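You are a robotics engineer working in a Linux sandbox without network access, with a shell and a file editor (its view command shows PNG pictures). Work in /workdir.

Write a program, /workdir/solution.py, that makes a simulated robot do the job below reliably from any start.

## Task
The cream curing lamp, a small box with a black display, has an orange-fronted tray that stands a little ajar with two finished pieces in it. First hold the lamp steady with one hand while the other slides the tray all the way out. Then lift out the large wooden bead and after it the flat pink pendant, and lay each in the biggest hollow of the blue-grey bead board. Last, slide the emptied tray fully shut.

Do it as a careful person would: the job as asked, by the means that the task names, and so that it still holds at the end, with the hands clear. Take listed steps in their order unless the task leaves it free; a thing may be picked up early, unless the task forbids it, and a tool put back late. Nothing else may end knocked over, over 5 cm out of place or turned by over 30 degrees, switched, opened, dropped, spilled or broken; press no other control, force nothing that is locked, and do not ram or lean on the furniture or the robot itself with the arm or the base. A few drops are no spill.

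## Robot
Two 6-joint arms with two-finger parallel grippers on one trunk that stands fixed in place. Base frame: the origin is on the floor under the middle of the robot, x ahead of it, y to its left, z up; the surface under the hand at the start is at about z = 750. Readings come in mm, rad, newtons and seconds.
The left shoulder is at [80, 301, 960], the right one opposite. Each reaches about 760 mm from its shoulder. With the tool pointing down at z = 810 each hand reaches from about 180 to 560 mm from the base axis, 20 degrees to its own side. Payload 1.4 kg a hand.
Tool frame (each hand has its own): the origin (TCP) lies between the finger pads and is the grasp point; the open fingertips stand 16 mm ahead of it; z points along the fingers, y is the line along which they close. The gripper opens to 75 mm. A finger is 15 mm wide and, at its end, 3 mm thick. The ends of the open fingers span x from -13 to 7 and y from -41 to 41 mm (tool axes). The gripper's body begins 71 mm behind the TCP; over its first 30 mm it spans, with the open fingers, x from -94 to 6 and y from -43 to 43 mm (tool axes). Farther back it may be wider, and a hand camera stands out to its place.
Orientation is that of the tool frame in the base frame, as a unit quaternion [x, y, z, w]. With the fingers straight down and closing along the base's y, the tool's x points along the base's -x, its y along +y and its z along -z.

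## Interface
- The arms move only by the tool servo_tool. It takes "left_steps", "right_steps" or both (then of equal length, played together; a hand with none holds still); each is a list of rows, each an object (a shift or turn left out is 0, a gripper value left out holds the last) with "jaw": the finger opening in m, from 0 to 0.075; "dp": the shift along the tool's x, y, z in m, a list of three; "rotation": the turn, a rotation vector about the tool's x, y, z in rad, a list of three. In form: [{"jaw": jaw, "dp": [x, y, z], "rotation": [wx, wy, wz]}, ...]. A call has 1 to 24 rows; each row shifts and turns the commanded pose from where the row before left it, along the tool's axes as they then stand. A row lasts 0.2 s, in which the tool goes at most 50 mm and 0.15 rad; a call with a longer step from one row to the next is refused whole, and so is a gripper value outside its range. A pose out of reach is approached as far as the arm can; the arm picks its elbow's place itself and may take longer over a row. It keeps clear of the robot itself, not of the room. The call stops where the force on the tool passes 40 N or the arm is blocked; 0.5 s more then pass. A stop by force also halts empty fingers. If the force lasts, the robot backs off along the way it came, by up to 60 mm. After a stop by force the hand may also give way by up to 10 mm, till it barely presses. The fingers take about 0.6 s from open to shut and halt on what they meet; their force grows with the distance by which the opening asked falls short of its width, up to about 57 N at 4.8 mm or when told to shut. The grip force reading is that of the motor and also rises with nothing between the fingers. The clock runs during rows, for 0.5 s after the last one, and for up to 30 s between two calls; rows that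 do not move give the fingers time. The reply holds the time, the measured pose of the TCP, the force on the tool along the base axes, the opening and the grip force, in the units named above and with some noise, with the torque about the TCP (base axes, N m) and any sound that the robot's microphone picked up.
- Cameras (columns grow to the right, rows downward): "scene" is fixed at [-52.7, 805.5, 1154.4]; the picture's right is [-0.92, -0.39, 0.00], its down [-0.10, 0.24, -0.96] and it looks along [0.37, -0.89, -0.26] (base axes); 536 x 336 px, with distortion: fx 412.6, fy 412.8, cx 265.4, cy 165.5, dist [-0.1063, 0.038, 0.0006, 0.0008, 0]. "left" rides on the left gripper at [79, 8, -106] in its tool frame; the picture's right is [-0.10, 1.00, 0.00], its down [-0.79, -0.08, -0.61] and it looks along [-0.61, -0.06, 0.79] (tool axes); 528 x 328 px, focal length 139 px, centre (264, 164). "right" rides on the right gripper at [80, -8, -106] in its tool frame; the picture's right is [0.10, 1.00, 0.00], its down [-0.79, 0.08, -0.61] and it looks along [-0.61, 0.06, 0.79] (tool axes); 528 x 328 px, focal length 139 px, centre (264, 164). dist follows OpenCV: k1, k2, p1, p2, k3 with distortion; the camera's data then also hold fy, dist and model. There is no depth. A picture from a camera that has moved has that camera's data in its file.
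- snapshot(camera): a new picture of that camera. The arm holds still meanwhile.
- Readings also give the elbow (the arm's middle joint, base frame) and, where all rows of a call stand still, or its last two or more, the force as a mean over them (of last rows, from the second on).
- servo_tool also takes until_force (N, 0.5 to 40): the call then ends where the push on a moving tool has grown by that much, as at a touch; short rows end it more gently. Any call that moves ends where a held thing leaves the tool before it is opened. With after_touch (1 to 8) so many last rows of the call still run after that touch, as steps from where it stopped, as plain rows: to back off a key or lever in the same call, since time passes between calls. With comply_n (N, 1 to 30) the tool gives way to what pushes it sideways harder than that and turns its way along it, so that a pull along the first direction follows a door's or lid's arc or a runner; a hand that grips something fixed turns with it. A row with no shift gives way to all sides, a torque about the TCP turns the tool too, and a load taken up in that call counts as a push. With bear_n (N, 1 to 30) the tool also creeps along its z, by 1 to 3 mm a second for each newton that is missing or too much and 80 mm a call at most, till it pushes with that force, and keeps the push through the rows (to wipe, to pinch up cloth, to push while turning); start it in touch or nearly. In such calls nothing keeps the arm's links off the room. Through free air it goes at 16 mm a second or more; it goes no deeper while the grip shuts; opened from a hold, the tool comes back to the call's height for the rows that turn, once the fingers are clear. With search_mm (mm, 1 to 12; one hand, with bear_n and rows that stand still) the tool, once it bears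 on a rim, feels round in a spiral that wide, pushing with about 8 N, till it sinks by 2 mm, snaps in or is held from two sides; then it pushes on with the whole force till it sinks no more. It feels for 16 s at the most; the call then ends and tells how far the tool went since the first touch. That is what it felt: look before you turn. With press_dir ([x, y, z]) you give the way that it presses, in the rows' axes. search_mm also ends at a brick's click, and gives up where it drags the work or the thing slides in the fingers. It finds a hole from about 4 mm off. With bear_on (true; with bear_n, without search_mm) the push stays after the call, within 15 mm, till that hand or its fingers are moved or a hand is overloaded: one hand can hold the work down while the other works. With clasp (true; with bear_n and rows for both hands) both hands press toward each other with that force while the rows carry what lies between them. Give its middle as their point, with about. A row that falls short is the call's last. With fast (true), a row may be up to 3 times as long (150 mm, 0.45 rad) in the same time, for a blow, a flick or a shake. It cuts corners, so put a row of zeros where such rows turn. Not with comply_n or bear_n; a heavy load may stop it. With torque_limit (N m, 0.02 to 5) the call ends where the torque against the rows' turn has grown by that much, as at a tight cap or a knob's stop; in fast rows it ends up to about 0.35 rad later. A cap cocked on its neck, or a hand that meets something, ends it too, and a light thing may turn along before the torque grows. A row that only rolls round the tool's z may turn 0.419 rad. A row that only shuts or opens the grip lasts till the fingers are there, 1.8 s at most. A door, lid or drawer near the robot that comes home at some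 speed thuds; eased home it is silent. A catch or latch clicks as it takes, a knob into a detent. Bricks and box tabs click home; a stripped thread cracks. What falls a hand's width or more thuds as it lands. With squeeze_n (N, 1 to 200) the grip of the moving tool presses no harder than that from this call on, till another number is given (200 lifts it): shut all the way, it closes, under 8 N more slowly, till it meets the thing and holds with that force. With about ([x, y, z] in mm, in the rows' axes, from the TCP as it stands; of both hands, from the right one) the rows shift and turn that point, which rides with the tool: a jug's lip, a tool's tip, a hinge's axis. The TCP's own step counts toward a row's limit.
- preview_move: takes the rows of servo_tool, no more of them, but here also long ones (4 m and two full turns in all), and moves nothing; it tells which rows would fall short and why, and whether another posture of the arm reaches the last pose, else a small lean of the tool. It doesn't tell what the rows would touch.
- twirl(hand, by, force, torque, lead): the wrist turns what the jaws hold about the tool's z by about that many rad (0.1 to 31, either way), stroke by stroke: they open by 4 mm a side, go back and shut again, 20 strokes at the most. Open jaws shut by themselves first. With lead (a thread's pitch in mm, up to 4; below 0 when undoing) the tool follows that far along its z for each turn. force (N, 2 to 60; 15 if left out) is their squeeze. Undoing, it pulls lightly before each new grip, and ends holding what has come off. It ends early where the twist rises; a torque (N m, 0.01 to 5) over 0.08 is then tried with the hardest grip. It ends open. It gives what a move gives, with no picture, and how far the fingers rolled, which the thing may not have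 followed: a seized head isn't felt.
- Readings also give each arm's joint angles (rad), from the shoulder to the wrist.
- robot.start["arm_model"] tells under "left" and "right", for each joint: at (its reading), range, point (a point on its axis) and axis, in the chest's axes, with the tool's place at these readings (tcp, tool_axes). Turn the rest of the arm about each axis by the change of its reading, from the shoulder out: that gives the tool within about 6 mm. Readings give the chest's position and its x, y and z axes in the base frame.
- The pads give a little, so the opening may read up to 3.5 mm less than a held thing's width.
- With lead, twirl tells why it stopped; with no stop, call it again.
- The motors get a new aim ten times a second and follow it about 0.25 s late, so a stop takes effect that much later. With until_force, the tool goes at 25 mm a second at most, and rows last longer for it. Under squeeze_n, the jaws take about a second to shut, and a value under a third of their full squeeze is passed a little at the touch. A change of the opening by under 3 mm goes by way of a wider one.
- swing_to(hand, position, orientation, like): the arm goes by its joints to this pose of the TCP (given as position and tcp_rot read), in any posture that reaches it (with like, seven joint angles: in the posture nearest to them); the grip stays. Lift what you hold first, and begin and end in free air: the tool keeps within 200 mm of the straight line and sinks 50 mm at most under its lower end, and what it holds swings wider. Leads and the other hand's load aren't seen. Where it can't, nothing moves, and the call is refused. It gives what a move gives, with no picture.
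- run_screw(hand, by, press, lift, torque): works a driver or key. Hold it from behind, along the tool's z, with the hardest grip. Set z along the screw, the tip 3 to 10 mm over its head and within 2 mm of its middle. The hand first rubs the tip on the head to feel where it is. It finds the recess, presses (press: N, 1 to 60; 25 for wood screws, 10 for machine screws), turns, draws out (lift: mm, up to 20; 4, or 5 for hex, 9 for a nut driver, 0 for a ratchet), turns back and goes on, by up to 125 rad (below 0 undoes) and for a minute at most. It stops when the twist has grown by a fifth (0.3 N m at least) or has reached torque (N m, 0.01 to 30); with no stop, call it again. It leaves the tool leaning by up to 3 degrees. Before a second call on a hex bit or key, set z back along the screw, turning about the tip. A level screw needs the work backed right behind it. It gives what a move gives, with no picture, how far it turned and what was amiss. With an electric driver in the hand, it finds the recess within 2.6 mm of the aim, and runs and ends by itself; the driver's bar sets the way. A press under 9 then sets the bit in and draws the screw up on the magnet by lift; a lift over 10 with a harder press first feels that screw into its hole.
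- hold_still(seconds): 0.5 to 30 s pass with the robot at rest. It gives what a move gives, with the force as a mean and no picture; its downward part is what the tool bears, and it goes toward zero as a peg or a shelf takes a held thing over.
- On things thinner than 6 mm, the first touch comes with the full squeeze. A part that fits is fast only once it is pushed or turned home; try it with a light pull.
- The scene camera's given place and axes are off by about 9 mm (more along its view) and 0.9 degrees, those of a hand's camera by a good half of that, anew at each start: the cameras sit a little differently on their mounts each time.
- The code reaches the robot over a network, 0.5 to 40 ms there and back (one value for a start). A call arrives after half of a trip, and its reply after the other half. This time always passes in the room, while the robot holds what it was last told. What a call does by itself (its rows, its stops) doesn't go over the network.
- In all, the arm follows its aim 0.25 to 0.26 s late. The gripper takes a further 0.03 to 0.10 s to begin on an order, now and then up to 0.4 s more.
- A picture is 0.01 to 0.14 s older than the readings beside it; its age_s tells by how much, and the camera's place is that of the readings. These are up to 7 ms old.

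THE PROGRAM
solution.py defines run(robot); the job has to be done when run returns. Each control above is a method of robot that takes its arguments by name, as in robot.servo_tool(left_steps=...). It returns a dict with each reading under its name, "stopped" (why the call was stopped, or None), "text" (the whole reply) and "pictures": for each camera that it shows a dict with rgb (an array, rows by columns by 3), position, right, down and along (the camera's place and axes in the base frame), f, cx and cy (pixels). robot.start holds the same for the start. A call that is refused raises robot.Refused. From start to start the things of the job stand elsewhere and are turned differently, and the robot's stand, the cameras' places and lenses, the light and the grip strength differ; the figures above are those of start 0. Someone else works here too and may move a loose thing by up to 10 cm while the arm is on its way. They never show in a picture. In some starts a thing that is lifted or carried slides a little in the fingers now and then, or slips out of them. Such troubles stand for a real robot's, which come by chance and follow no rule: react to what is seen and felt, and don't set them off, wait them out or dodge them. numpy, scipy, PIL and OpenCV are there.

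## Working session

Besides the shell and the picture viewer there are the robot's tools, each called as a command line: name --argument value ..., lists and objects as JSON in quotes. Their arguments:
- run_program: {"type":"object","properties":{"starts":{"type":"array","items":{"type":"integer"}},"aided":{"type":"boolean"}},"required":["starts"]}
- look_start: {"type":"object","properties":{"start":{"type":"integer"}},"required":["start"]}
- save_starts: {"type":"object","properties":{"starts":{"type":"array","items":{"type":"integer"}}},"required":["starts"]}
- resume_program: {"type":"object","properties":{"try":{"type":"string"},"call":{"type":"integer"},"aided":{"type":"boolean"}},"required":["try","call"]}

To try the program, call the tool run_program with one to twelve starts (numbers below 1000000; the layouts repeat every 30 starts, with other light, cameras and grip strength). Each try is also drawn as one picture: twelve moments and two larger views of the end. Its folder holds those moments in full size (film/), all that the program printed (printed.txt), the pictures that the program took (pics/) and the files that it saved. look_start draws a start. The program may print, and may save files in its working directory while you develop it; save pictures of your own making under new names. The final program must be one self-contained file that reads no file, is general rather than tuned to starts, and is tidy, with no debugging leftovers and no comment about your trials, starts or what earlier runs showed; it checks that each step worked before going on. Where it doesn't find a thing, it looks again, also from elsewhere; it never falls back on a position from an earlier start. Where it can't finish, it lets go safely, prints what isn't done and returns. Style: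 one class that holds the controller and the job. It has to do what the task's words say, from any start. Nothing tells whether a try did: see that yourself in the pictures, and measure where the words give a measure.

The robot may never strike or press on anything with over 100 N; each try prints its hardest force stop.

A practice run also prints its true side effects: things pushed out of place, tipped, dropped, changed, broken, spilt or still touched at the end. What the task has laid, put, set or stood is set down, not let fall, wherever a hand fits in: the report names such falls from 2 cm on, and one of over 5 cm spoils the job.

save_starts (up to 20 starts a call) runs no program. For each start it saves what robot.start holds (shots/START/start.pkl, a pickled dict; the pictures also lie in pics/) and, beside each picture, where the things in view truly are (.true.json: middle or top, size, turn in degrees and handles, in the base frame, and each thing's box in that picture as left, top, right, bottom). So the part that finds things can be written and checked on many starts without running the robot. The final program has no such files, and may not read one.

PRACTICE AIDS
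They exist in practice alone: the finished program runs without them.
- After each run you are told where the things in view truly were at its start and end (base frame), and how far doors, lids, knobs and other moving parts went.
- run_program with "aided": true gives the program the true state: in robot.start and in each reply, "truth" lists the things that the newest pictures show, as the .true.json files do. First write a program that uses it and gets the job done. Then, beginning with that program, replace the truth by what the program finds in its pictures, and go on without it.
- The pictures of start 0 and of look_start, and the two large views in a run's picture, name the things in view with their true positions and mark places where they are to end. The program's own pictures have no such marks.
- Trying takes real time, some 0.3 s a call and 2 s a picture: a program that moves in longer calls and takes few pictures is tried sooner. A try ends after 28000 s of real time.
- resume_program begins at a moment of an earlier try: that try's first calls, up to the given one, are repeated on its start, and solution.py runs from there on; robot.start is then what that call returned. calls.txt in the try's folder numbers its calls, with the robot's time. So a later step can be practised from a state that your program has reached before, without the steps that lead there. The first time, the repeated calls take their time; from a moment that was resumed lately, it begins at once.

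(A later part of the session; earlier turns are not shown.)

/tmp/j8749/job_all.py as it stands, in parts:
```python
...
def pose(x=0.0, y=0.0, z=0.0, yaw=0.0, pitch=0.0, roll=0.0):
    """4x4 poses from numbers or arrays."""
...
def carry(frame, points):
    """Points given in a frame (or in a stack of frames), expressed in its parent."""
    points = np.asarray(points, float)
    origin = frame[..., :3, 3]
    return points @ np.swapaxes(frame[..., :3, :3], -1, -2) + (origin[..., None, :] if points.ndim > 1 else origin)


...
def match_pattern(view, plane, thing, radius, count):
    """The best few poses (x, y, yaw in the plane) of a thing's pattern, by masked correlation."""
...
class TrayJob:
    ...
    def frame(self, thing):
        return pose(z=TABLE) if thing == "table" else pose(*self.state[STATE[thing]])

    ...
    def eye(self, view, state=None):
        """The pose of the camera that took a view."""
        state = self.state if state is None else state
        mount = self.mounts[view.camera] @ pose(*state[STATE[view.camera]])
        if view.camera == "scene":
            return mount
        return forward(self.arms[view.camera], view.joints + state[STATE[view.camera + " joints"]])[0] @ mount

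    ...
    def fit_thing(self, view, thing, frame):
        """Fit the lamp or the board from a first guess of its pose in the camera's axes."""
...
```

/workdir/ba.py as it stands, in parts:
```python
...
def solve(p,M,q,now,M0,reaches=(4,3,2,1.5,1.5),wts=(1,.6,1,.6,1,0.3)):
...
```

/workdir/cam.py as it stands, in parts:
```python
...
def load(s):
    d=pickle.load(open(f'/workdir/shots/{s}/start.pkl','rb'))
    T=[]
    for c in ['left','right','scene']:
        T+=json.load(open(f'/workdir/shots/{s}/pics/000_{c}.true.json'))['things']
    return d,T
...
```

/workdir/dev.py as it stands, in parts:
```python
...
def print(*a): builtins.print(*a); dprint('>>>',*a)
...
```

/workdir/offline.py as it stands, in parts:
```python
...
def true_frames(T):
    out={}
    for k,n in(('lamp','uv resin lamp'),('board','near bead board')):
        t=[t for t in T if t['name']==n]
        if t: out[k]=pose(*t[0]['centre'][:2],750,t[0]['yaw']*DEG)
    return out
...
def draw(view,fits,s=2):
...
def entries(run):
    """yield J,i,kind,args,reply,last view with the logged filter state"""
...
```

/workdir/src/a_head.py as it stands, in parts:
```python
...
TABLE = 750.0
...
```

```bash
cd /workdir && cat src/g_piece.py src/z_tail.py; cat dev.py m1.py; cat offline.py
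```

```text
    # ------------------------------------------------------------ the pieces

    def in_tray(self):
        return resting("tray", "lamp", 0, -10 - self.travel, TRAY_FLOOR)

    def see_other(self, view, name):
        """Keep track of the piece that is not the named one, which may have shifted on what it lies on."""
        for other in set(PIECES) - {name}:
            last = self.pieces.get(other, self.in_tray())
            place = self.see_piece(view, other, self.where(last), 90)
            if place and place.on == last.on:
                self.pieces[other] = place

    def look_for(self, name, around, distance, radius, eyes):
        """Look at a place from a new side; where the piece lies if it shows within the radius, else None."""
        view = self.look_at(self.free_hands(), [self.where(around) + [0, 0, 4]], distance, eyes)
        eyes.append(self.eye(view)[:3, 3])
        for thing in ("lamp", "board"):
            self.observe(view, thing, search=thing == around.thing)
        self.see_other(view, name)
        place = self.see_piece(view, name, self.where(around), radius)
        if place and place.on == "table":
            place.room = self.table_room(view, self.where(place), 150, PIECES[name].width + 3)
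        return place

    def find_piece(self, name):
        """Look for a piece where it was last, then in the tray and the hollow, then farther and farther round."""
        last, eyes = self.pieces.get(name, self.in_tray()), []
        place = self.look_for(name, last, 200, 70, eyes)
        x, y, _ = self.where(last)
        rings = [(x + out * np.cos(angle), y + out * np.sin(angle)) for out in (150, 320) for angle in np.arange(6) * 60 * DEG]
        for around in [last, self.in_tray(), resting("big hollow", "board", 0, 45, HOLLOW_FLOOR)] + [
                resting("table", "table", x, y, 0) for x, y in rings if 150 < x < 750 and abs(y) < 650]:
            if place is None:
                glimpse = self.look_for(name, around, 270, 200, eyes)
                place = glimpse and self.look_for(name, glimpse, 200, 25, [])
        if place is None:
            raise RuntimeError(f"the {name} was not found")
        self.pieces[name] = place
        return place

    def grasp(self, place, yaw, lean, lift=0.0):
        """The tool with its fingertips on either side of a place, so far above what the piece rests on."""
        x, y, z = self.where(place)
        return tool_pose(x, y, z + TIP_RADIUS + lift, yaw, lean)

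    def finger_room(self, name, place, points):
        """Least distance of finger points from all that stands higher than a place."""
        gaps = [np.full(points.shape[:-2], 99.0)]
        if place.on != "lamp top":
            gaps += self.lamp_gap(points, 0, self.travel)
        if place.on == "tray":
            there = local(self.frame("lamp"), points)
            inside = -box_distance(there, slid(block(PAN_FLOOR, -99, 99), self.travel))
            gaps.append(np.maximum(inside, there[..., 2] - PAN[1, 2]).min(-1))
        if place.on in ("big hollow", "small hollow", "table"):
            there = local(self.frame("board"), points)
            inside = [-box_distance(there, block(area, -99, 99)) for area in [BIG_HOLLOW, *SMALL_HOLLOWS]]
            gaps.append(np.max([box_distance(there, block(BOARD, 0, BOARD_TOP)), *inside], 0).min(-1))
        for other in set(self.pieces) - {name}:
            centre = self.where(self.pieces[other]) + [0, 0, 4]
            gaps.append(np.linalg.norm(points - centre, axis=-1).min(-1) - PIECES[other].width / 2)
        return np.min(gaps, 0)

    def grasps(self, hand, name, places):
        """The ways for a hand to have a piece between its fingers at the places: the best heading for each lean."""
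        found = []
        for place in places:
            point = self.where(place)
            x, y = point[:2] - self.arms[hand].base
            turns = np.arange(-110, 111, 10)[:, None] * DEG
            yaws = np.arctan2(y, x) + turns
            goal = self.grasp(place, yaws, LEANS)
            cost = np.maximum(self.strain(hand, goal, self.travel), self.strain(hand, raised(goal)))
            cost += 1.5 * LEANS ** 2 + 0.2 * turns ** 2
            fingers = carry(goal, finger_points(PIECES[name].width + 16).reshape(-1, 3))
            room = self.finger_room(name, place, fingers)
            cost += 0.35 * crowding(np.maximum(room, 0), 8) + 0.6 * np.maximum(-room, 0)
            if place.room:
                cost += 0.3 * crowding(np.maximum(place.room(fingers), fingers[..., 2] - TABLE - 55).min(-1), 25)
            for above in (raised(goal), pose(z=30) @ goal):
                cost += 0.7 * self.hidden(point + [0, 0, 4], (above @ self.mounts[hand])[..., :3, 3])
            if place.loop is not None:
                loop = self.frame(place.thing)[:3, :2] @ [np.cos(place.loop), np.sin(place.loop)]
                cost += 35 * np.maximum(np.abs(goal[..., :3, 1] @ loop) - 0.7, 0) ** 2
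            for closing in self.failed_grasps:
                cost += 1.5 * (goal[..., :3, 1] @ closing) ** 12
            found += [SimpleNamespace(cost=cost[k, j], hand=hand, place=place, yaw=yaws[k, 0], lean=LEANS[j])
                      for j, k in enumerate(cost.argmin(0))]
        return found

    def is_free(self, name, place, room):
        """Whether the other piece is at least that far from a place."""
        return all(np.linalg.norm(self.where(place) - self.where(self.pieces[other])) > room for other in set(self.pieces) - {name})

    def hollow_places(self, name):
        """Places on the big hollow's floor that leave room for, or are clear of, the other piece."""
        spots = [(-30, 44), (-20, 44), (20, 44), (30, 44), (-38, 32), (38, 56), (38, 32), (-38, 56)]
        places = [resting("big hollow", "board", x, y, HOLLOW_FLOOR) for x, y in spots]
        return [place for place in places if self.is_free(name, place, 35)][:4]

    def relay_places(self):
        """Bare spots of the table that both hands reach."""
        middle = np.array([420.0, 0.0, TABLE])
        view = self.look_at(self.free_hands(), [middle], 330)
        self.observe(view, "lamp", search=False)
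        table_room = self.table_room(view, middle, 300)
        points = middle + np.mgrid[-170:171:10, -170:171:10, 0:1].reshape(3, -1).T
        room = table_room(points)
        for thing, box in (("lamp", LAMP_BODY + [[0, -25 - self.travel, 0], [0, 0, 0]]), ("board", block(BOARD, 0, BOARD_TOP))):
            room = np.minimum(room, box_distance(local(self.frame(thing), points), box))
        reach = np.max([np.linalg.norm(points[:, :2] - arm.base, axis=1) for arm in self.arms.values()], 0)
        score = np.where(room > 32, np.minimum(room, 70) - 0.3 * np.maximum(reach, 490), -np.inf)
        places = []
        while len(places) < 5 and np.isfinite(score.max()):
            best = points[score.argmax()]
            places.append(resting("table", "table", *best[:2], 0))
            places[-1].room = table_room
            score[np.linalg.norm(points - best, axis=1) < 45] = -np.inf
        return places

    def pair(self, picks, lays):
        """The cheapest pick and lay that one hand can join without tilting the piece much; its cost is infinite if none can."""
        pairs = [SimpleNamespace(cost=pick.cost + lay.cost + 12 * (pick.lean - lay.lean) ** 2, pick=pick, lay=lay)
                 for pick in picks for lay in lays
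                 if pick.hand == lay.hand and abs(pick.lean - lay.lean) < 0.35 and max(pick.cost, lay.cost) < COST_LIMIT]
        return min(pairs, key=lambda pair: pair.cost, default=SimpleNamespace(cost=np.inf, pick=None, lay=None))

    def plan_carry(self, name):
        """How to pick a piece up, and the spot of the table for a change of hands if no hand reaches both ends well."""
        picks = [pick for hand in HANDS for pick in self.grasps(hand, name, [self.pieces[name]])]
        lays = [lay for hand in HANDS for lay in self.grasps(hand, name, self.hollow_places(name))]
        direct = self.pair(picks, lays)
        plans = [(direct.cost, direct.pick, [])]
        if direct.pick is None or direct.pick.cost > COST_LIMIT / 2 and self.pieces[name].on == "tray":
            layer = min(lays, key=lambda lay: lay.cost).hand
            for spot in self.relay_places():
                first = self.pair(picks, self.grasps(OTHER[layer], name, [spot]))
                second = self.pair(self.grasps(layer, name, [spot]), lays)
                room = spot.room(self.where(spot)[None])[0]
                plans.append((first.cost + second.cost + 0.6 * crowding(room, 70), first.pick, [spot]))
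                self.say('relay', spot.at, room, first.cost, second.cost)  #DEV
        cost, pick, relay = min(plans, key=lambda plan: plan[0])
        if np.isinf(cost):
            raise RuntimeError(f"no hand can bring the {name} to the hollow")
        self.say('carry', pick.hand, cost, pick.cost, pick.lean, relay and relay[0].at)  #DEV
        return pick, relay

    def aim_anew(self, name, pick):
        """Correct a pick by a new picture of the hand's own camera; true if that shows the piece."""
        view, before = self.snapshot(pick.hand), self.where(pick.place)
        if pick.place.thing != "table":
            self.observe(view, pick.place.thing, search=False)
        eye, plane = self.eye(view), pose(*before) @ pose(z=PIECES[name].middle)
        sight = (plane[:3, 3] - eye[:3, 3]) / np.linalg.norm(plane[:3, 3] - eye[:3, 3])
        place = self.see_piece(view, name, before, 24)
        colour, valid, _ = plan_view(view, np.linalg.solve(eye, plane), PIECES[name].radius, 1.5, view.channels[name])
        hidden = self.hidden(plane[:3, 3], eye[:3, 3]) or self.veiled(view, name, pick.place)
        if place is None and (hidden or np.mean((colour > 0.15) | ~valid) > 0.3):
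            return False
        if place is None or np.linalg.norm(self.where(place) - before) > 14:
            raise RuntimeError(f"the {name} is no longer where it was")
        # A flat view tells less of the distance along it.
        along = sight * [1, 1, 0] / np.hypot(*sight[:2])
        doubt = max(1 - 2 * sight[2] ** 2, 0) * along * ((self.where(place) - before) @ along)
        place.at -= doubt @ self.frame(place.thing)[:3, :3]
        place.room = pick.place.room
        self.pieces[name] = pick.place = place
        return True

    def lower(self, hand, goal, lift):
        """Come down in shrinking steps to so far above a goal, and rest there without pressing."""
        self.move(hand, pose(z=lift + 6) @ goal, 4)
        for _ in range(3):
            if -self.miss(hand, goal)[2] > lift + 1.0:
                self.move(hand, pose(z=lift) @ goal, 1.5)
                self.note2('lower', hand, goal)  #DEV
        self.relax(hand)

    def pick_up(self, name):
        pick, relay = self.plan_carry(name)
        hand, piece = pick.hand, PIECES[name]
        self.failed_grasps = self.failed_grasps[-3:] + [self.grasp(pick.place, pick.yaw, pick.lean)[:3, 1]]
        self.park(OTHER[hand])
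        self.go(hand, raised(self.grasp(pick.place, pick.yaw, pick.lean)), jaw=75)
        if not self.aim_anew(name, pick) and pick.place.thing != "table":
            self.stays(pick.place.thing, hand)
        # A touch on the tray's floor rocks the light lamp: steady that, or else grip higher at the first try.
        steady = pick.place.on != "tray" or self.steady_lamp(OTHER[hand], self.grasp(pick.place, pick.yaw, pick.lean))
        lift = piece.lift if steady or len(self.failed_grasps) > 1 else piece.lift + 0.7
        self.move(hand, self.grasp(pick.place, pick.yaw, pick.lean, 36), 12, jaw=piece.width + 16)
        self.aim_anew(name, pick)
        self.move(hand, self.grasp(pick.place, pick.yaw, pick.lean, 20), 6, tolerance=2)
        goal = self.grasp(pick.place, pick.yaw, pick.lean)
        self.lower(hand, goal, lift)
        self.note2('pick', hand, goal)  #DEV
        self.laid.discard(name)
        self.grip(hand, 0, squeeze_n=SQUEEZE)
        self.note2('gripped', hand, goal)  #DEV
        if not 0.55 * piece.width < self.jaws[hand] < piece.width + 8:
            self.grip(hand, piece.width + 16)
            raise RuntimeError(f"the fingers missed the {name}")
        self.failed_grasps = []
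        self.held = SimpleNamespace(name=name, hand=hand, lean=pick.lean, cost=0.0, elsewhere=relay or [pick.place],
                                    lift=np.clip(-self.miss(hand, goal)[2], 0, 6))
        self.move(hand, self.grasp(pick.place, pick.yaw, pick.lean, 20), 5)
        self.rise(hand)
        self.check_hold()
        self.park(OTHER[hand])

    def check_hold(self):
        """If the fingers have shut on nothing, note that the piece has fallen from where the hand is."""
        held = self.held
        if held and self.jaws[held.hand] < 0.4 * PIECES[held.name].width:
            x, y, _ = carry(self.tool(held.hand), TIP)
            self.pieces[held.name] = self.resting_place([x, y, TABLE + 999], [x, y, TABLE], held.name)
            self.held = None
            raise RuntimeError(f"the {held.name} slipped out of the fingers")

    def lay_down(self, places):
        """Set the held piece down at one of the places; false if the hand reaches none of them."""
        name, hand = self.held.name, self.held.hand
        lay = self.pair([self.held], self.grasps(hand, name, places)).lay
        if lay is None:
            return False
        self.park(OTHER[hand])
        self.go(hand, raised(self.grasp(lay.place, lay.yaw, lay.lean)))
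        if lay.place.thing != "table":
            self.stays(lay.place.thing, hand)
        self.move(hand, self.grasp(lay.place, lay.yaw, lay.lean, 36), 12)
        view = self.snapshot(hand)
        if lay.place.thing != "table" and not self.observe(view, lay.place.thing, search=False):
            self.stays(lay.place.thing, hand)
        self.see_other(view, name)
        if not self.is_free(name, lay.place, 28):
            raise RuntimeError(f"the place for the {name} is taken")
        self.move(hand, self.grasp(lay.place, lay.yaw, lay.lean, 20), 6, tolerance=2.5)
        goal = self.grasp(lay.place, lay.yaw, lay.lean)
        self.lower(hand, goal, self.held.lift)
        self.note2('lay', hand, goal)  #DEV
        self.check_hold()
        if -self.miss(hand, goal)[2] > self.held.lift + 7:
            raise RuntimeError(f"the {name} has come down on something")
        self.grip(hand, PIECES[name].width + 12)
        self.pieces[name], self.held = lay.place, None
        self.laid.add(name)
        self.move(hand, pose(z=20) @ goal, 6)
        self.rise(hand)
        return True

    def bring(self, name):
        """Take a piece toward the big hollow unless it has been laid there and is seen there; true in that case."""
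        if self.held is None:
            place = self.find_piece(name)
            if name in self.laid and place.on == "big hollow" and within(BIG_FLOOR, *place.at[:2], -4):
                return True
            self.pick_up(name)
        else:
            self.see_other(self.inspect("board"), name)
        if not self.lay_down(self.hollow_places(name)) and not self.lay_down(self.held.elsewhere):
            raise RuntimeError(f"there is nowhere to set the {name} down")
        return False

    # ------------------------------------------------------------ the job

    def recover(self):
        """After a trouble, let the arms come to rest and lift both hands clear."""
        self.call("hold_still", seconds=1.5)
        for action in (self.check_hold, *(lambda hand=hand: self.rise(hand) for hand in HANDS)):
            self.attempt(action)

    def attempt(self, action, *arguments):
        """The action's result, or None after a trouble, which is told."""
        try:
            return action(*arguments)
        except (RuntimeError, self.robot.Refused) as trouble:
            print(f"Trouble: {trouble}.")
            return None

    def achieve(self, tries, step, *arguments):
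        """Repeat a step, which looks first and acts if it must, till it finds its aim met."""
        for _ in range(tries):
            met = self.attempt(step, *arguments)
            if met:
                return True
            if met is None:
                self.recover()
            if self.jammed:
                break
        return False

    def run(self):
        steps = [("find the lamp and the board", 2, self.find_things), ("slide the tray out", 6, self.open_tray),
                 ("lay the bead in the big hollow", 12, self.bring, "bead"),
                 ("lay the pendant in the big hollow", 12, self.bring, "pendant"), ("shut the tray", 6, self.shut_tray),
                 *((f"see that the {name} still lies in the big hollow", 6, self.bring, name) for name in PIECES)]
        while steps and self.achieve(*steps[0][1:]):
            steps.pop(0)
        if self.held:
            self.attempt(self.lay_down, self.held.elsewhere)
        for hand in HANDS:
            self.attempt(self.park, hand)
        print("Not done: " + "; ".join(step[0] for step in steps) + "." if steps else "The job is done.")


def run(robot):
    TrayJob(robot).run()


import pickle, traceback, builtins
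np.set_printoptions(suppress=True, precision=1, linewidth=200)
DEVLOG=open('dev.txt','w')
def dprint(*a): builtins.print(*a,file=DEVLOG,flush=True)
def print(*a): builtins.print(*a); dprint('>>>',*a)
class Logged:
    def __init__(s, r): s.r=r; s.start=r.start; s.Refused=r.Refused; s.log=[('start',{},r.start)]; s.truth={}; s.moves=[]; s.now=[]; s.take(r.start)
    def take(s,r):
        if r.get('pictures'): s.now=r.get('truth',[]) or []
        for t in r.get('truth',[]) or []: s.truth[t['name']]=t
    def __getattr__(s,n):
        def f(**k):
            r=getattr(s.r,n)(**k); s.log.append((n,k,r)); s.take(r)
            if r.get('stopped') or 'sound' in r['text'] or 'short' in r['text']: dprint('  !!',len(s.log)-1,n,r.get('stopped'),[l for l in r['text'].split('\n') if not l.startswith(('left_','right_','chest','time','truth'))][:4])
            return r
        return f
class DevJob(TrayJob):
    def say(s,*a): dprint('[%d t%.0f]'%(len(s.robot.log)-1,s.readings['time_s']),*[round(float(x),1) if isinstance(x,float) else x for x in a])
    def snap(s): return {'state':s.state.copy(),'travel':s.travel,'cov':s.covariance.copy(),'found':set(s.found)}
    def note(s,view,thing,fit):
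        s.say('see',view.camera,thing,'OK' if fit else '--',' '.join('%.2f/%d/%.2f/d%.0f%s'%(f.quality,f.support,f.likeness,f.d2,'g'*int(f.grazing)) for f in s.fits if f is fit or f is s.fits[0]),*(('trav',fit and fit.travel and float(fit.travel),s.robot.truth.get('uv lamp tray',{}).get('now')) if thing=='lamp' else ()))
        s.robot.log.append(('state',{'thing':thing,'ok':bool(fit)},s.snap()))
    def note2(s,tag,hand,goal):
        s.say(tag,hand,'miss(lamp axes)',s.miss(hand,goal)@s.frame('lamp')[:3,:3],'F',np.array(s.readings[hand+'_contact_force'])@s.frame('lamp')[:3,:3],'slant',slant(goal)/DEG,'w',s.jaws[hand])
        s.robot.log.append(('note',{'tag':tag,'hand':hand},{'goal':goal,'tool':s.tool(hand),**s.snap()}))
    def note4(s,hand,before,path,slack):
        s.robot.moves.append(dict(i=len(s.robot.log)-1,hand=hand,q0=before[0],c0=before[1],s0=before[2],path=path,slack=slack,q=s.joints[hand],c=s.command[hand],s=s.sides[hand],off=s.offsets(hand).copy(),held=bool(s.holds(hand)),lamp=s.frame('lamp')))
    def note3(s,view,name,place,places,near,radius):
        T=[np.array(t['centre']) for t in s.robot.now if t['name']==('large wooden bead' if name=='bead' else 'resin pendant')]
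        e=min([s.where(place)-t for t in T],key=np.linalg.norm) if place and T else None
        sh=[' '.join('%.2f'%x for x in h[1:]) for h in getattr(view,'shapes',[]) if h[0]==name]
        s.say('piece',view.camera,name,*((place.on,place.at,'loop',place.loop and place.loop/DEG,'err',e,len(places)) if place else ('--',)),sh[:3])
        s.robot.log.append(('piece',{'name':name,'near':near,'radius':radius,'place':place and vars(place).copy()},s.snap()))
def run(robot):
    R=Logged(robot); J=DevJob(R)
    try: dev_main(J)
    except Exception: print(traceback.format_exc())
    finally: pickle.dump(R.log,open('log.pkl','wb')); pickle.dump(R.moves,open('moves.pkl','wb'))
def dev_main(J): J.run()
import sys,pickle,glob,os,time,json
import numpy as np, cv2
from types import SimpleNamespace
from mont import mont
np.set_printoptions(suppress=True,precision=1,linewidth=220)
src=''.join(open(f).read() for f in sorted(glob.glob('/workdir/src/[a-y]_*.py')))
os.makedirs(f'/tmp/j{os.getpid()}',exist_ok=True); open(f'/tmp/j{os.getpid()}/job_all.py','w').write(src); sys.path.insert(0,f'/tmp/j{os.getpid()}')
from job_all import *
import job_all
def tr(T,n): return [t for t in T if t['name']==n][0]
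def true_frames(T):
    out={}
    for k,n in(('lamp','uv resin lamp'),('board','near bead board')):
        t=[t for t in T if t['name']==n]
        if t: out[k]=pose(*t[0]['centre'][:2],750,t[0]['yaw']*DEG)
    return out
def err(J,k,F):
    v=J.state[STATE[k]]; return np.r_[v[:3]-F[k][:3,3],wrap(v[3]-np.arctan2(F[k][1,0],F[k][0,0]))/DEG,v[4:]/DEG]
def draw(view,fits,s=2):
    im=view.picture['rgb'].copy(); im[view.free<.5]=(im[view.free<.5]*.6+[60,0,0]).astype(np.uint8)
    im=cv2.resize(im,None,fx=s,fy=s,interpolation=cv2.INTER_CUBIC)
    for thing,f in fits:
        eye=local(f.frame,(0,0,0)); O=[o for _,o,_ in (lamp_outline if thing=='lamp' else board_outline)(eye,True)]
        if f.travel is not None: O.append(panel_outline(eye,f.travel))
        for x in (project(view.picture,carry(f.frame,np.vstack(O)[:,:3]))+.5)*s:
            if abs(x).max()<5000: cv2.circle(im,(int(x[0]),int(x[1])),1,(0,255,0),-1)
    return im
def replay(run):
    log=pickle.load(open(f'/workdir/runs/{run}/log.pkl','rb'))
    J=TrayJob(SimpleNamespace(start=log[0][2]))
    for i,(n,k,r) in enumerate(log):
        J.read(r)
        for c,p in r.get('pictures',{}).items(): yield J,i,J.make_view(c,p),r
def entries(run):
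    """yield J,i,kind,args,reply,last view with the logged filter state"""
    log=pickle.load(open(f'/workdir/runs/{run}/log.pkl','rb'))
    J=TrayJob(SimpleNamespace(start=log[0][2])); last=None; J.truth=[]
    for i,(n,k,r) in enumerate(log):
        if n in('state','note','piece'):
            J.state=r['state'].copy(); J.travel=r['travel']; J.covariance=r['cov'].copy(); J.found=set(r['found'])
        else:
            J.read(r)
            for c,p in r.get('pictures',{}).items():
                st=J.state.copy(),J.covariance.copy(); last=J.make_view(c,p); J.state,J.covariance=st; J.truth=r.get('truth',[])
        yield J,i,n,k,r,last
```

```bash
cd /workdir && ls runs | tail -15 && cat > t55.py <<'EOF'
from offline import *
run=sys.argv[1]; idx=[int(a) for a in sys.argv[2:]]
ims=[]
for J,i,n,k,r,last in entries(run):
    if n=='state' and k['thing']=='board' and any(abs(i-j)<=1 for j in idx):
        F=true_frames(J.truth)
        if 'board' not in J.found: continue
        fit=J.fit_thing(last,'board',np.linalg.solve(J.eye(last),J.frame('board')))
        print(i,last.camera,'%.2f %d %.2f'%(fit.quality,fit.support,fit.likeness),fit.expected)
        ims.append(draw(last,[('board',fit)],2))
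        if len(ims)==4: break
cv2.imwrite('/tmp/a.png',np.vstack([np.hstack(ims[:2]),np.hstack(ims[2:4])])[...,::-1])
EOF
ls runs/035* | head -30
```

```text
034_start106
034_start109
034_start120
035_start151
035_start153
035_start154
035_start156
035_start157
035_start158
035_start159
035_start162
035_start165
035_start168
035_start173
035_start177
runs/035_start151:
calls.txt
dev.txt
film
film.png
log.pkl
moves.pkl
pics
printed.txt
solution.py

runs/035_start153:
calls.txt
dev.txt
film
film.png
log.pkl
moves.pkl
pics
printed.txt
solution.py

runs/035_start154:
calls.txt
dev.txt
film
film.png
log.pkl
moves.pkl
pics
```

```bash
cd /workdir && head -50 runs/035_start151/dev.txt && python3 t55.py 035_start151 12 20 35 43
```

```text
[0 t0] see scene lamp OK 0.97/85/0.86/d0 trav 20.4 20.0
[1 t0] see right lamp -- 0.18/15/-0.18/d9 trav None 20.0
[2 t0] see left lamp OK 0.24/16/-0.24/d0 0.67/58/0.92/d4 trav 21.2 20.0
[3 t0] see scene board -- 0.30/29/0.05/d0
[4 t0] see right board OK 0.77/67/0.53/d0
[5 t0] see left board -- 0.68/47/0.40/d5
[12 t12] see right board -- 0.66/69/0.50/d7
[17 t22] see right board -- 0.56/59/0.36/d3
[20 t27] see right board -- 0.62/65/0.39/d3
[24 t34] see right board -- 0.54/56/0.40/d0
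[28 t39] see right board -- 0.38/40/0.07/d0
[31 t43] see right board OK 0.77/81/0.48/d0
[35 t50] see right board -- 0.63/59/0.45/d6
>>> Trouble: the board was not seen clearly.
[40 t56] see right board -- 0.56/52/0.48/d9
[43 t61] see right board -- 0.61/63/0.46/d1
[47 t67] see right board OK 0.72/76/0.47/d3
[51 t73] see right lamp OK 0.49/41/0.83/d4 0.93/79/0.94/d8 trav 19.7 20.0
[55 t84] see left lamp OK 0.94/79/0.95/d3 trav 20.1 20.0
[59 t87] see left lamp OK 0.92/81/0.95/d8 trav 19.7 20.0
[60 t87] plan 1.5 left [ 1.1  6.1 -0.  -0.1 -0.  -0.2] [-23.9  41.7  94.4] 0.4
[65 t104] see right lamp OK 0.94/82/0.91/d4 trav 20.3 20.0
[69 t109] hold right miss(lamp axes) [ 0.1  0.4 -0.4] F [-0.   1.3  7.3] slant 22.5 w 0.0
[74 t117] see left lamp OK 0.94/79/0.78/d3 trav 20.3 20.0
[77 t119] see left lamp OK 0.93/74/0.81/d1 trav 20.2 20.0
[80 t122] hook left miss(lamp axes) [ 0.6  0.4 -1.4] F [ 1.1 -0.1  1.9] slant 4.5 w 40.0
[82 t124] under way left miss(lamp axes) [ 0.6 -2.8  2.4] F [ 0.3  6.1 -0. ] slant 6.3 w 40.0
[85 t129] leaned left miss(lamp axes) [-0.2 -0.1  0. ] F [1.8 9.  1.2] slant 14.4 w 40.1
[94 t147] see left lamp OK 0.95/83/0.93/d7 trav 95.3 95.0
[99 t159] see left lamp OK 0.96/75/0.80/d3 trav 94.6 95.0
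[100 t159] see left board -- 0.69/35/0.27/d7
[101 t159] piece left pendant tray [  15.1 -115.    14. ] loop 90.0 err [14.5  0.2 -0.5] 1 ['0.34 -0.01 1.06 1.00 0.01 0.28 0.01', '0.26 -0.01 0.76 0.75 0.19 0.47 0.16', '0.18 -0.01 0.81 0.59 0.21 0.52 0.22']
[102 t159] piece left bead tray [ -8.3 -76.6  14. ] loop None err [10.5 -1.1 -5.2] 1 ['0.45 -0.02 1.19 1.00 0.00 0.20 0.24', '0.27 -0.09 0.60 1.00 0.00 0.15 0.14', '0.19 -0.03 0.80 0.50 0.00 0.27 0.19']
[106 t163] see left lamp OK 0.93/78/0.69/d1 trav None 95.0
[107 t163] relay [ 270. -110.    0.] 72.90698 4.7 0.1
[107 t163] relay [310. -80.   0.] 70.43024 4.4 0.2
[107 t163] relay [250. 140.   0.] 62.5 5.1 0.6
[107 t163] relay [360. -70.   0.] 52.5 5.0 1.0
[107 t163] relay [ 250. -160.    0.] 46.468994 7.0 1.6
[107 t163] carry left 4.6 4.0 0.1 [310. -80.   0.]
[111 t173] see left lamp OK 0.94/75/0.86/d7 trav 94.4 95.0
[112 t173] piece left bead -- ['0.34 0.04 0.66 0.97 0.00 0.21 0.16', '0.10 0.00 0.82 0.47 0.00 0.05 0.06', '0.10 0.00 0.88 0.56 0.00 0.04 0.05']
[115 t175] see left lamp OK 0.93/74/0.86/d2 trav 94.5 95.0
[116 t175] steady right 3.6 [-64.3  36.9  92.7] 0.6
[119 t182] see right lamp OK 0.77/65/0.85/d4 trav None 95.0
[123 t186] hold right miss(lamp axes) [-2.1  1.9  1.6] F [-1.3  0.4  3.7] slant 33.2 w 0.0
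[126 t188] see left lamp OK 0.93/74/0.86/d1 trav 94.3 95.0
[130 t193] see left lamp OK 0.92/73/0.66/d7 trav 90.8 95.0
[131 t193] piece left bead -- ['0.12 0.11 1.41 0.22 0.00 0.06 0.02']
[136 t198] lower left miss(lamp axes) [ 0.9  0.2 -1. ] F [-0.2 -1.1  1.3] slant 5.7 w 35.0
13 right 0.65 69 0.50 106.0
21 right 0.62 65 0.39 106.0
36 right 0.63 59 0.45 95.0
44 right 0.61 63 0.46 104.0
```

View /tmp/a.png

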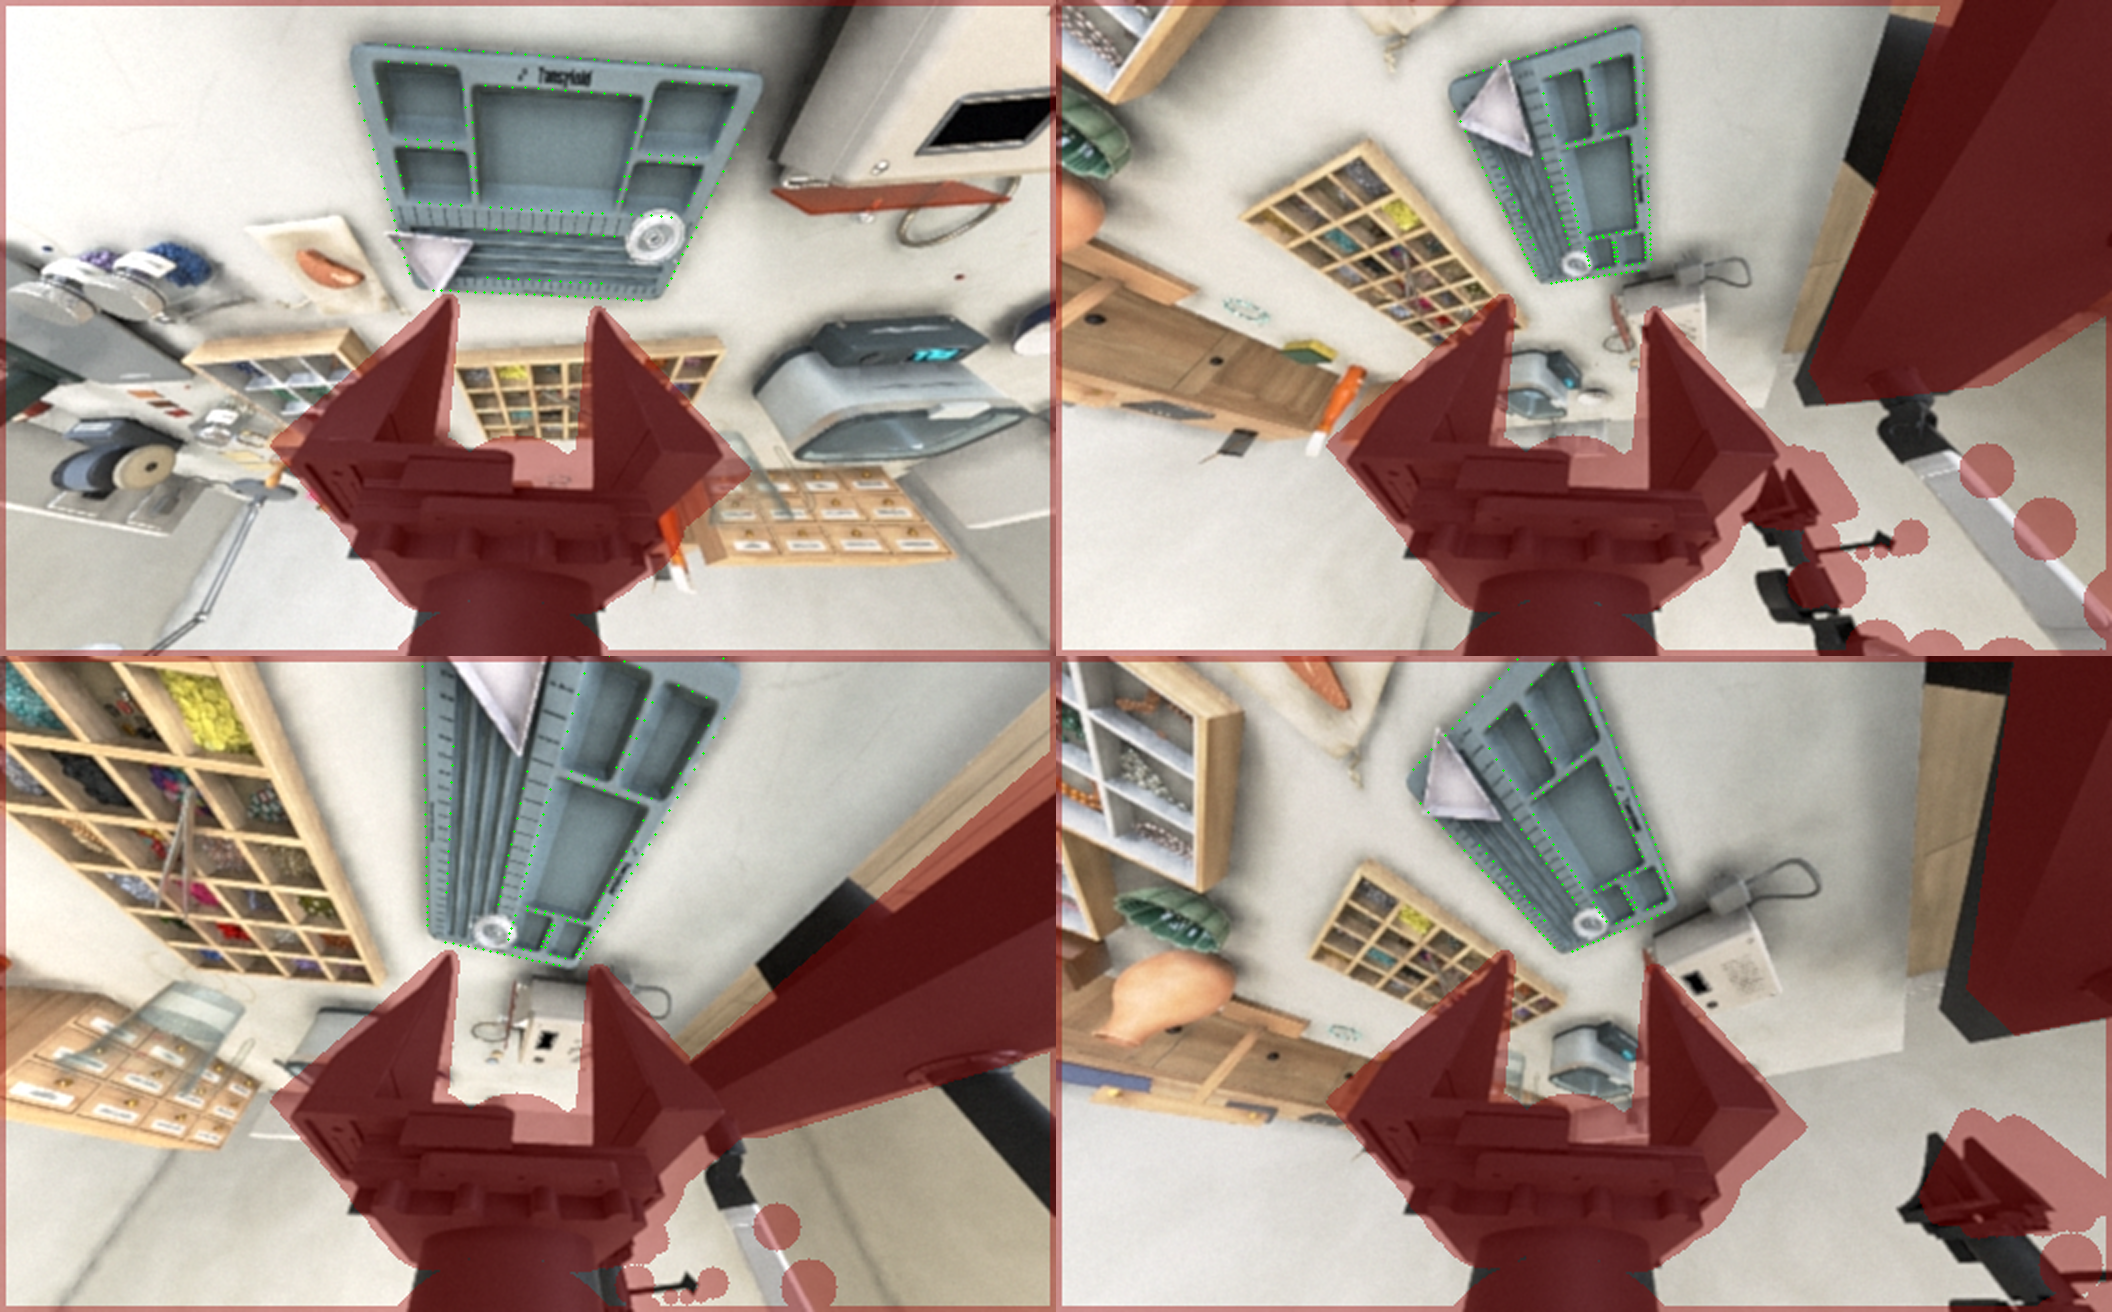

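```bash
cd /workdir && cat > t56.py <<'EOF'
from offline import *
out=[]
rng=np.random.default_rng(1)
for run in sys.argv[2:]:
    seen=None; T={}
    for J,i,n,k,r,last in entries(run):
        for t in J.truth or []: T[t['name']]=t
        if n=='state' and k['thing']=='board' and last is not seen and 'board' in J.found and 'near bead board' in T:
            seen=last
            F=true_frames(list(T.values()))['board']
            eye=J.eye(last); pred=np.linalg.solve(eye,J.frame('board'))
            starts=[('pred',pred)]
            for _ in range(3):
                starts.append(('off',pred@pose(*rng.uniform(-70,70,2),0,rng.uniform(-.3,.3)+np.pi*(rng.random()<.3))))
            if rng.random()<.35:
                plane=np.linalg.solve(eye,pose(430,0,TABLE+15))
                starts+=[('search',plane@m@pose(z=-15)) for m in match_pattern(last,plane,'board',480,4)]
            for kind,f in starts:
                fit=J.fit_thing(last,'board',f)
                pts=np.array([[-60,0,15],[60,0,15],[0,78,15]])
                e=np.linalg.norm(carry(eye@fit.frame,pts)-carry(J.frame('board'),pts),axis=1).max()
                out.append((run,i,last.camera,kind,fit.quality,fit.support,fit.likeness,fit.grazing,e))
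pickle.dump(out,open(sys.argv[1],'wb'))
EOF
A=$(ls runs | grep -E '^03[35]_' ); N=$(echo "$A" | wc -l); (timeout 560 python3 t56.py /tmp/b1.pkl $(echo "$A" | head -n $((N/2))) &  timeout 560 python3 t56.py /tmp/b2.pkl $(echo "$A" | tail -n +$((N/2+1))) ; wait); python3 - <<'EOF'
import pickle,numpy as np
o=pickle.load(open('/tmp/b1.pkl','rb'))+pickle.load(open('/tmp/b2.pkl','rb'))
o=[x for x in o if not x[7]]
print(len(o))
bad=[x for x in o if x[8]>25 and x[5]>30]
bad.sort(key=lambda x:-x[4])
print('wrong fits by quality')
for x in bad[:25]: print(x[:4],'%.2f %d %.2f e%.0f'%(x[4],x[5],x[6],x[8]))
bad.sort(key=lambda x:-x[6])
print('wrong fits by likeness')
for x in bad[:15]: print(x[:4],'%.2f %d %.2f e%.0f'%(x[4],x[5],x[6],x[8]))
good=[x for x in o if x[8]<12 and x[3]=='pred' and x[5]>30]
print(len(good),np.percentile([x[4] for x in good],[1,5,10,25,50]),np.percentile([x[6] for x in good],[1,5,10,25,50]))
EOF
```

```text
1341
wrong fits by quality
('035_start177', 12, 'right', 'search') 0.63 43 0.33 e46
('033_start27', 12, 'right', 'search') 0.60 40 0.28 e53
('035_start162', 187, 'scene', 'search') 0.59 39 0.10 e153
('035_start154', 134, 'right', 'off') 0.58 43 0.25 e41
('035_start153', 225, 'scene', 'search') 0.54 45 0.17 e150
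('035_start162', 268, 'left', 'search') 0.53 38 0.35 e42
('035_start177', 158, 'right', 'search') 0.52 33 0.09 e157
('035_start154', 87, 'right', 'search') 0.51 35 0.28 e52
('035_start168', 101, 'left', 'search') 0.51 40 0.12 e155
('035_start159', 5, 'left', 'off') 0.50 31 0.33 e56
('035_start159', 92, 'right', 'search') 0.49 33 0.22 e55
('035_start173', 12, 'right', 'search') 0.48 38 0.20 e48
('033_start17', 130, 'left', 'search') 0.48 36 0.34 e40
('035_start153', 225, 'scene', 'search') 0.47 33 0.25 e38
('035_start162', 324, 'right', 'search') 0.47 37 0.32 e44
('035_start156', 5, 'left', 'search') 0.46 49 0.03 e155
('035_start162', 298, 'scene', 'off') 0.46 35 0.26 e87
('035_start158', 176, 'right', 'search') 0.46 41 0.11 e157
('035_start158', 13, 'right', 'search') 0.45 45 0.10 e156
('035_start154', 12, 'right', 'search') 0.45 46 0.24 e49
('033_start16', 15, 'right', 'search') 0.45 30 0.29 e59
('035_start177', 97, 'right', 'off') 0.44 39 0.24 e46
('033_start21', 13, 'right', 'off') 0.44 45 0.31 e47
('035_start153', 245, 'left', 'search') 0.43 40 0.22 e48
('035_start151', 48, 'right', 'search') 0.42 45 0.09 e159
wrong fits by likeness
('035_start162', 268, 'left', 'search') 0.53 38 0.35 e42
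('033_start17', 130, 'left', 'search') 0.48 36 0.34 e40
('035_start157', 171, 'right', 'off') 0.38 34 0.33 e45
('035_start159', 5, 'left', 'off') 0.50 31 0.33 e56
('035_start177', 12, 'right', 'search') 0.63 43 0.33 e46
('035_start162', 324, 'right', 'search') 0.47 37 0.32 e44
('033_start21', 13, 'right', 'off') 0.44 45 0.31 e47
('033_start17', 160, 'right', 'off') 0.37 31 0.29 e28
('033_start16', 15, 'right', 'search') 0.45 30 0.29 e59
('033_start27', 12, 'right', 'search') 0.60 40 0.28 e53
('035_start154', 87, 'right', 'search') 0.51 35 0.28 e52
('035_start162', 298, 'scene', 'off') 0.46 35 0.26 e87
('035_start154', 134, 'right', 'off') 0.58 43 0.25 e41
('033_start16', 212, 'right', 'search') 0.40 36 0.25 e48
('035_start153', 225, 'scene', 'search') 0.47 33 0.25 e38
211 [0.55619514 0.60981531 0.6509434  0.74255244 0.82222222] [0.02434621 0.41294819 0.45642838 0.4916214  0.53219342]
```

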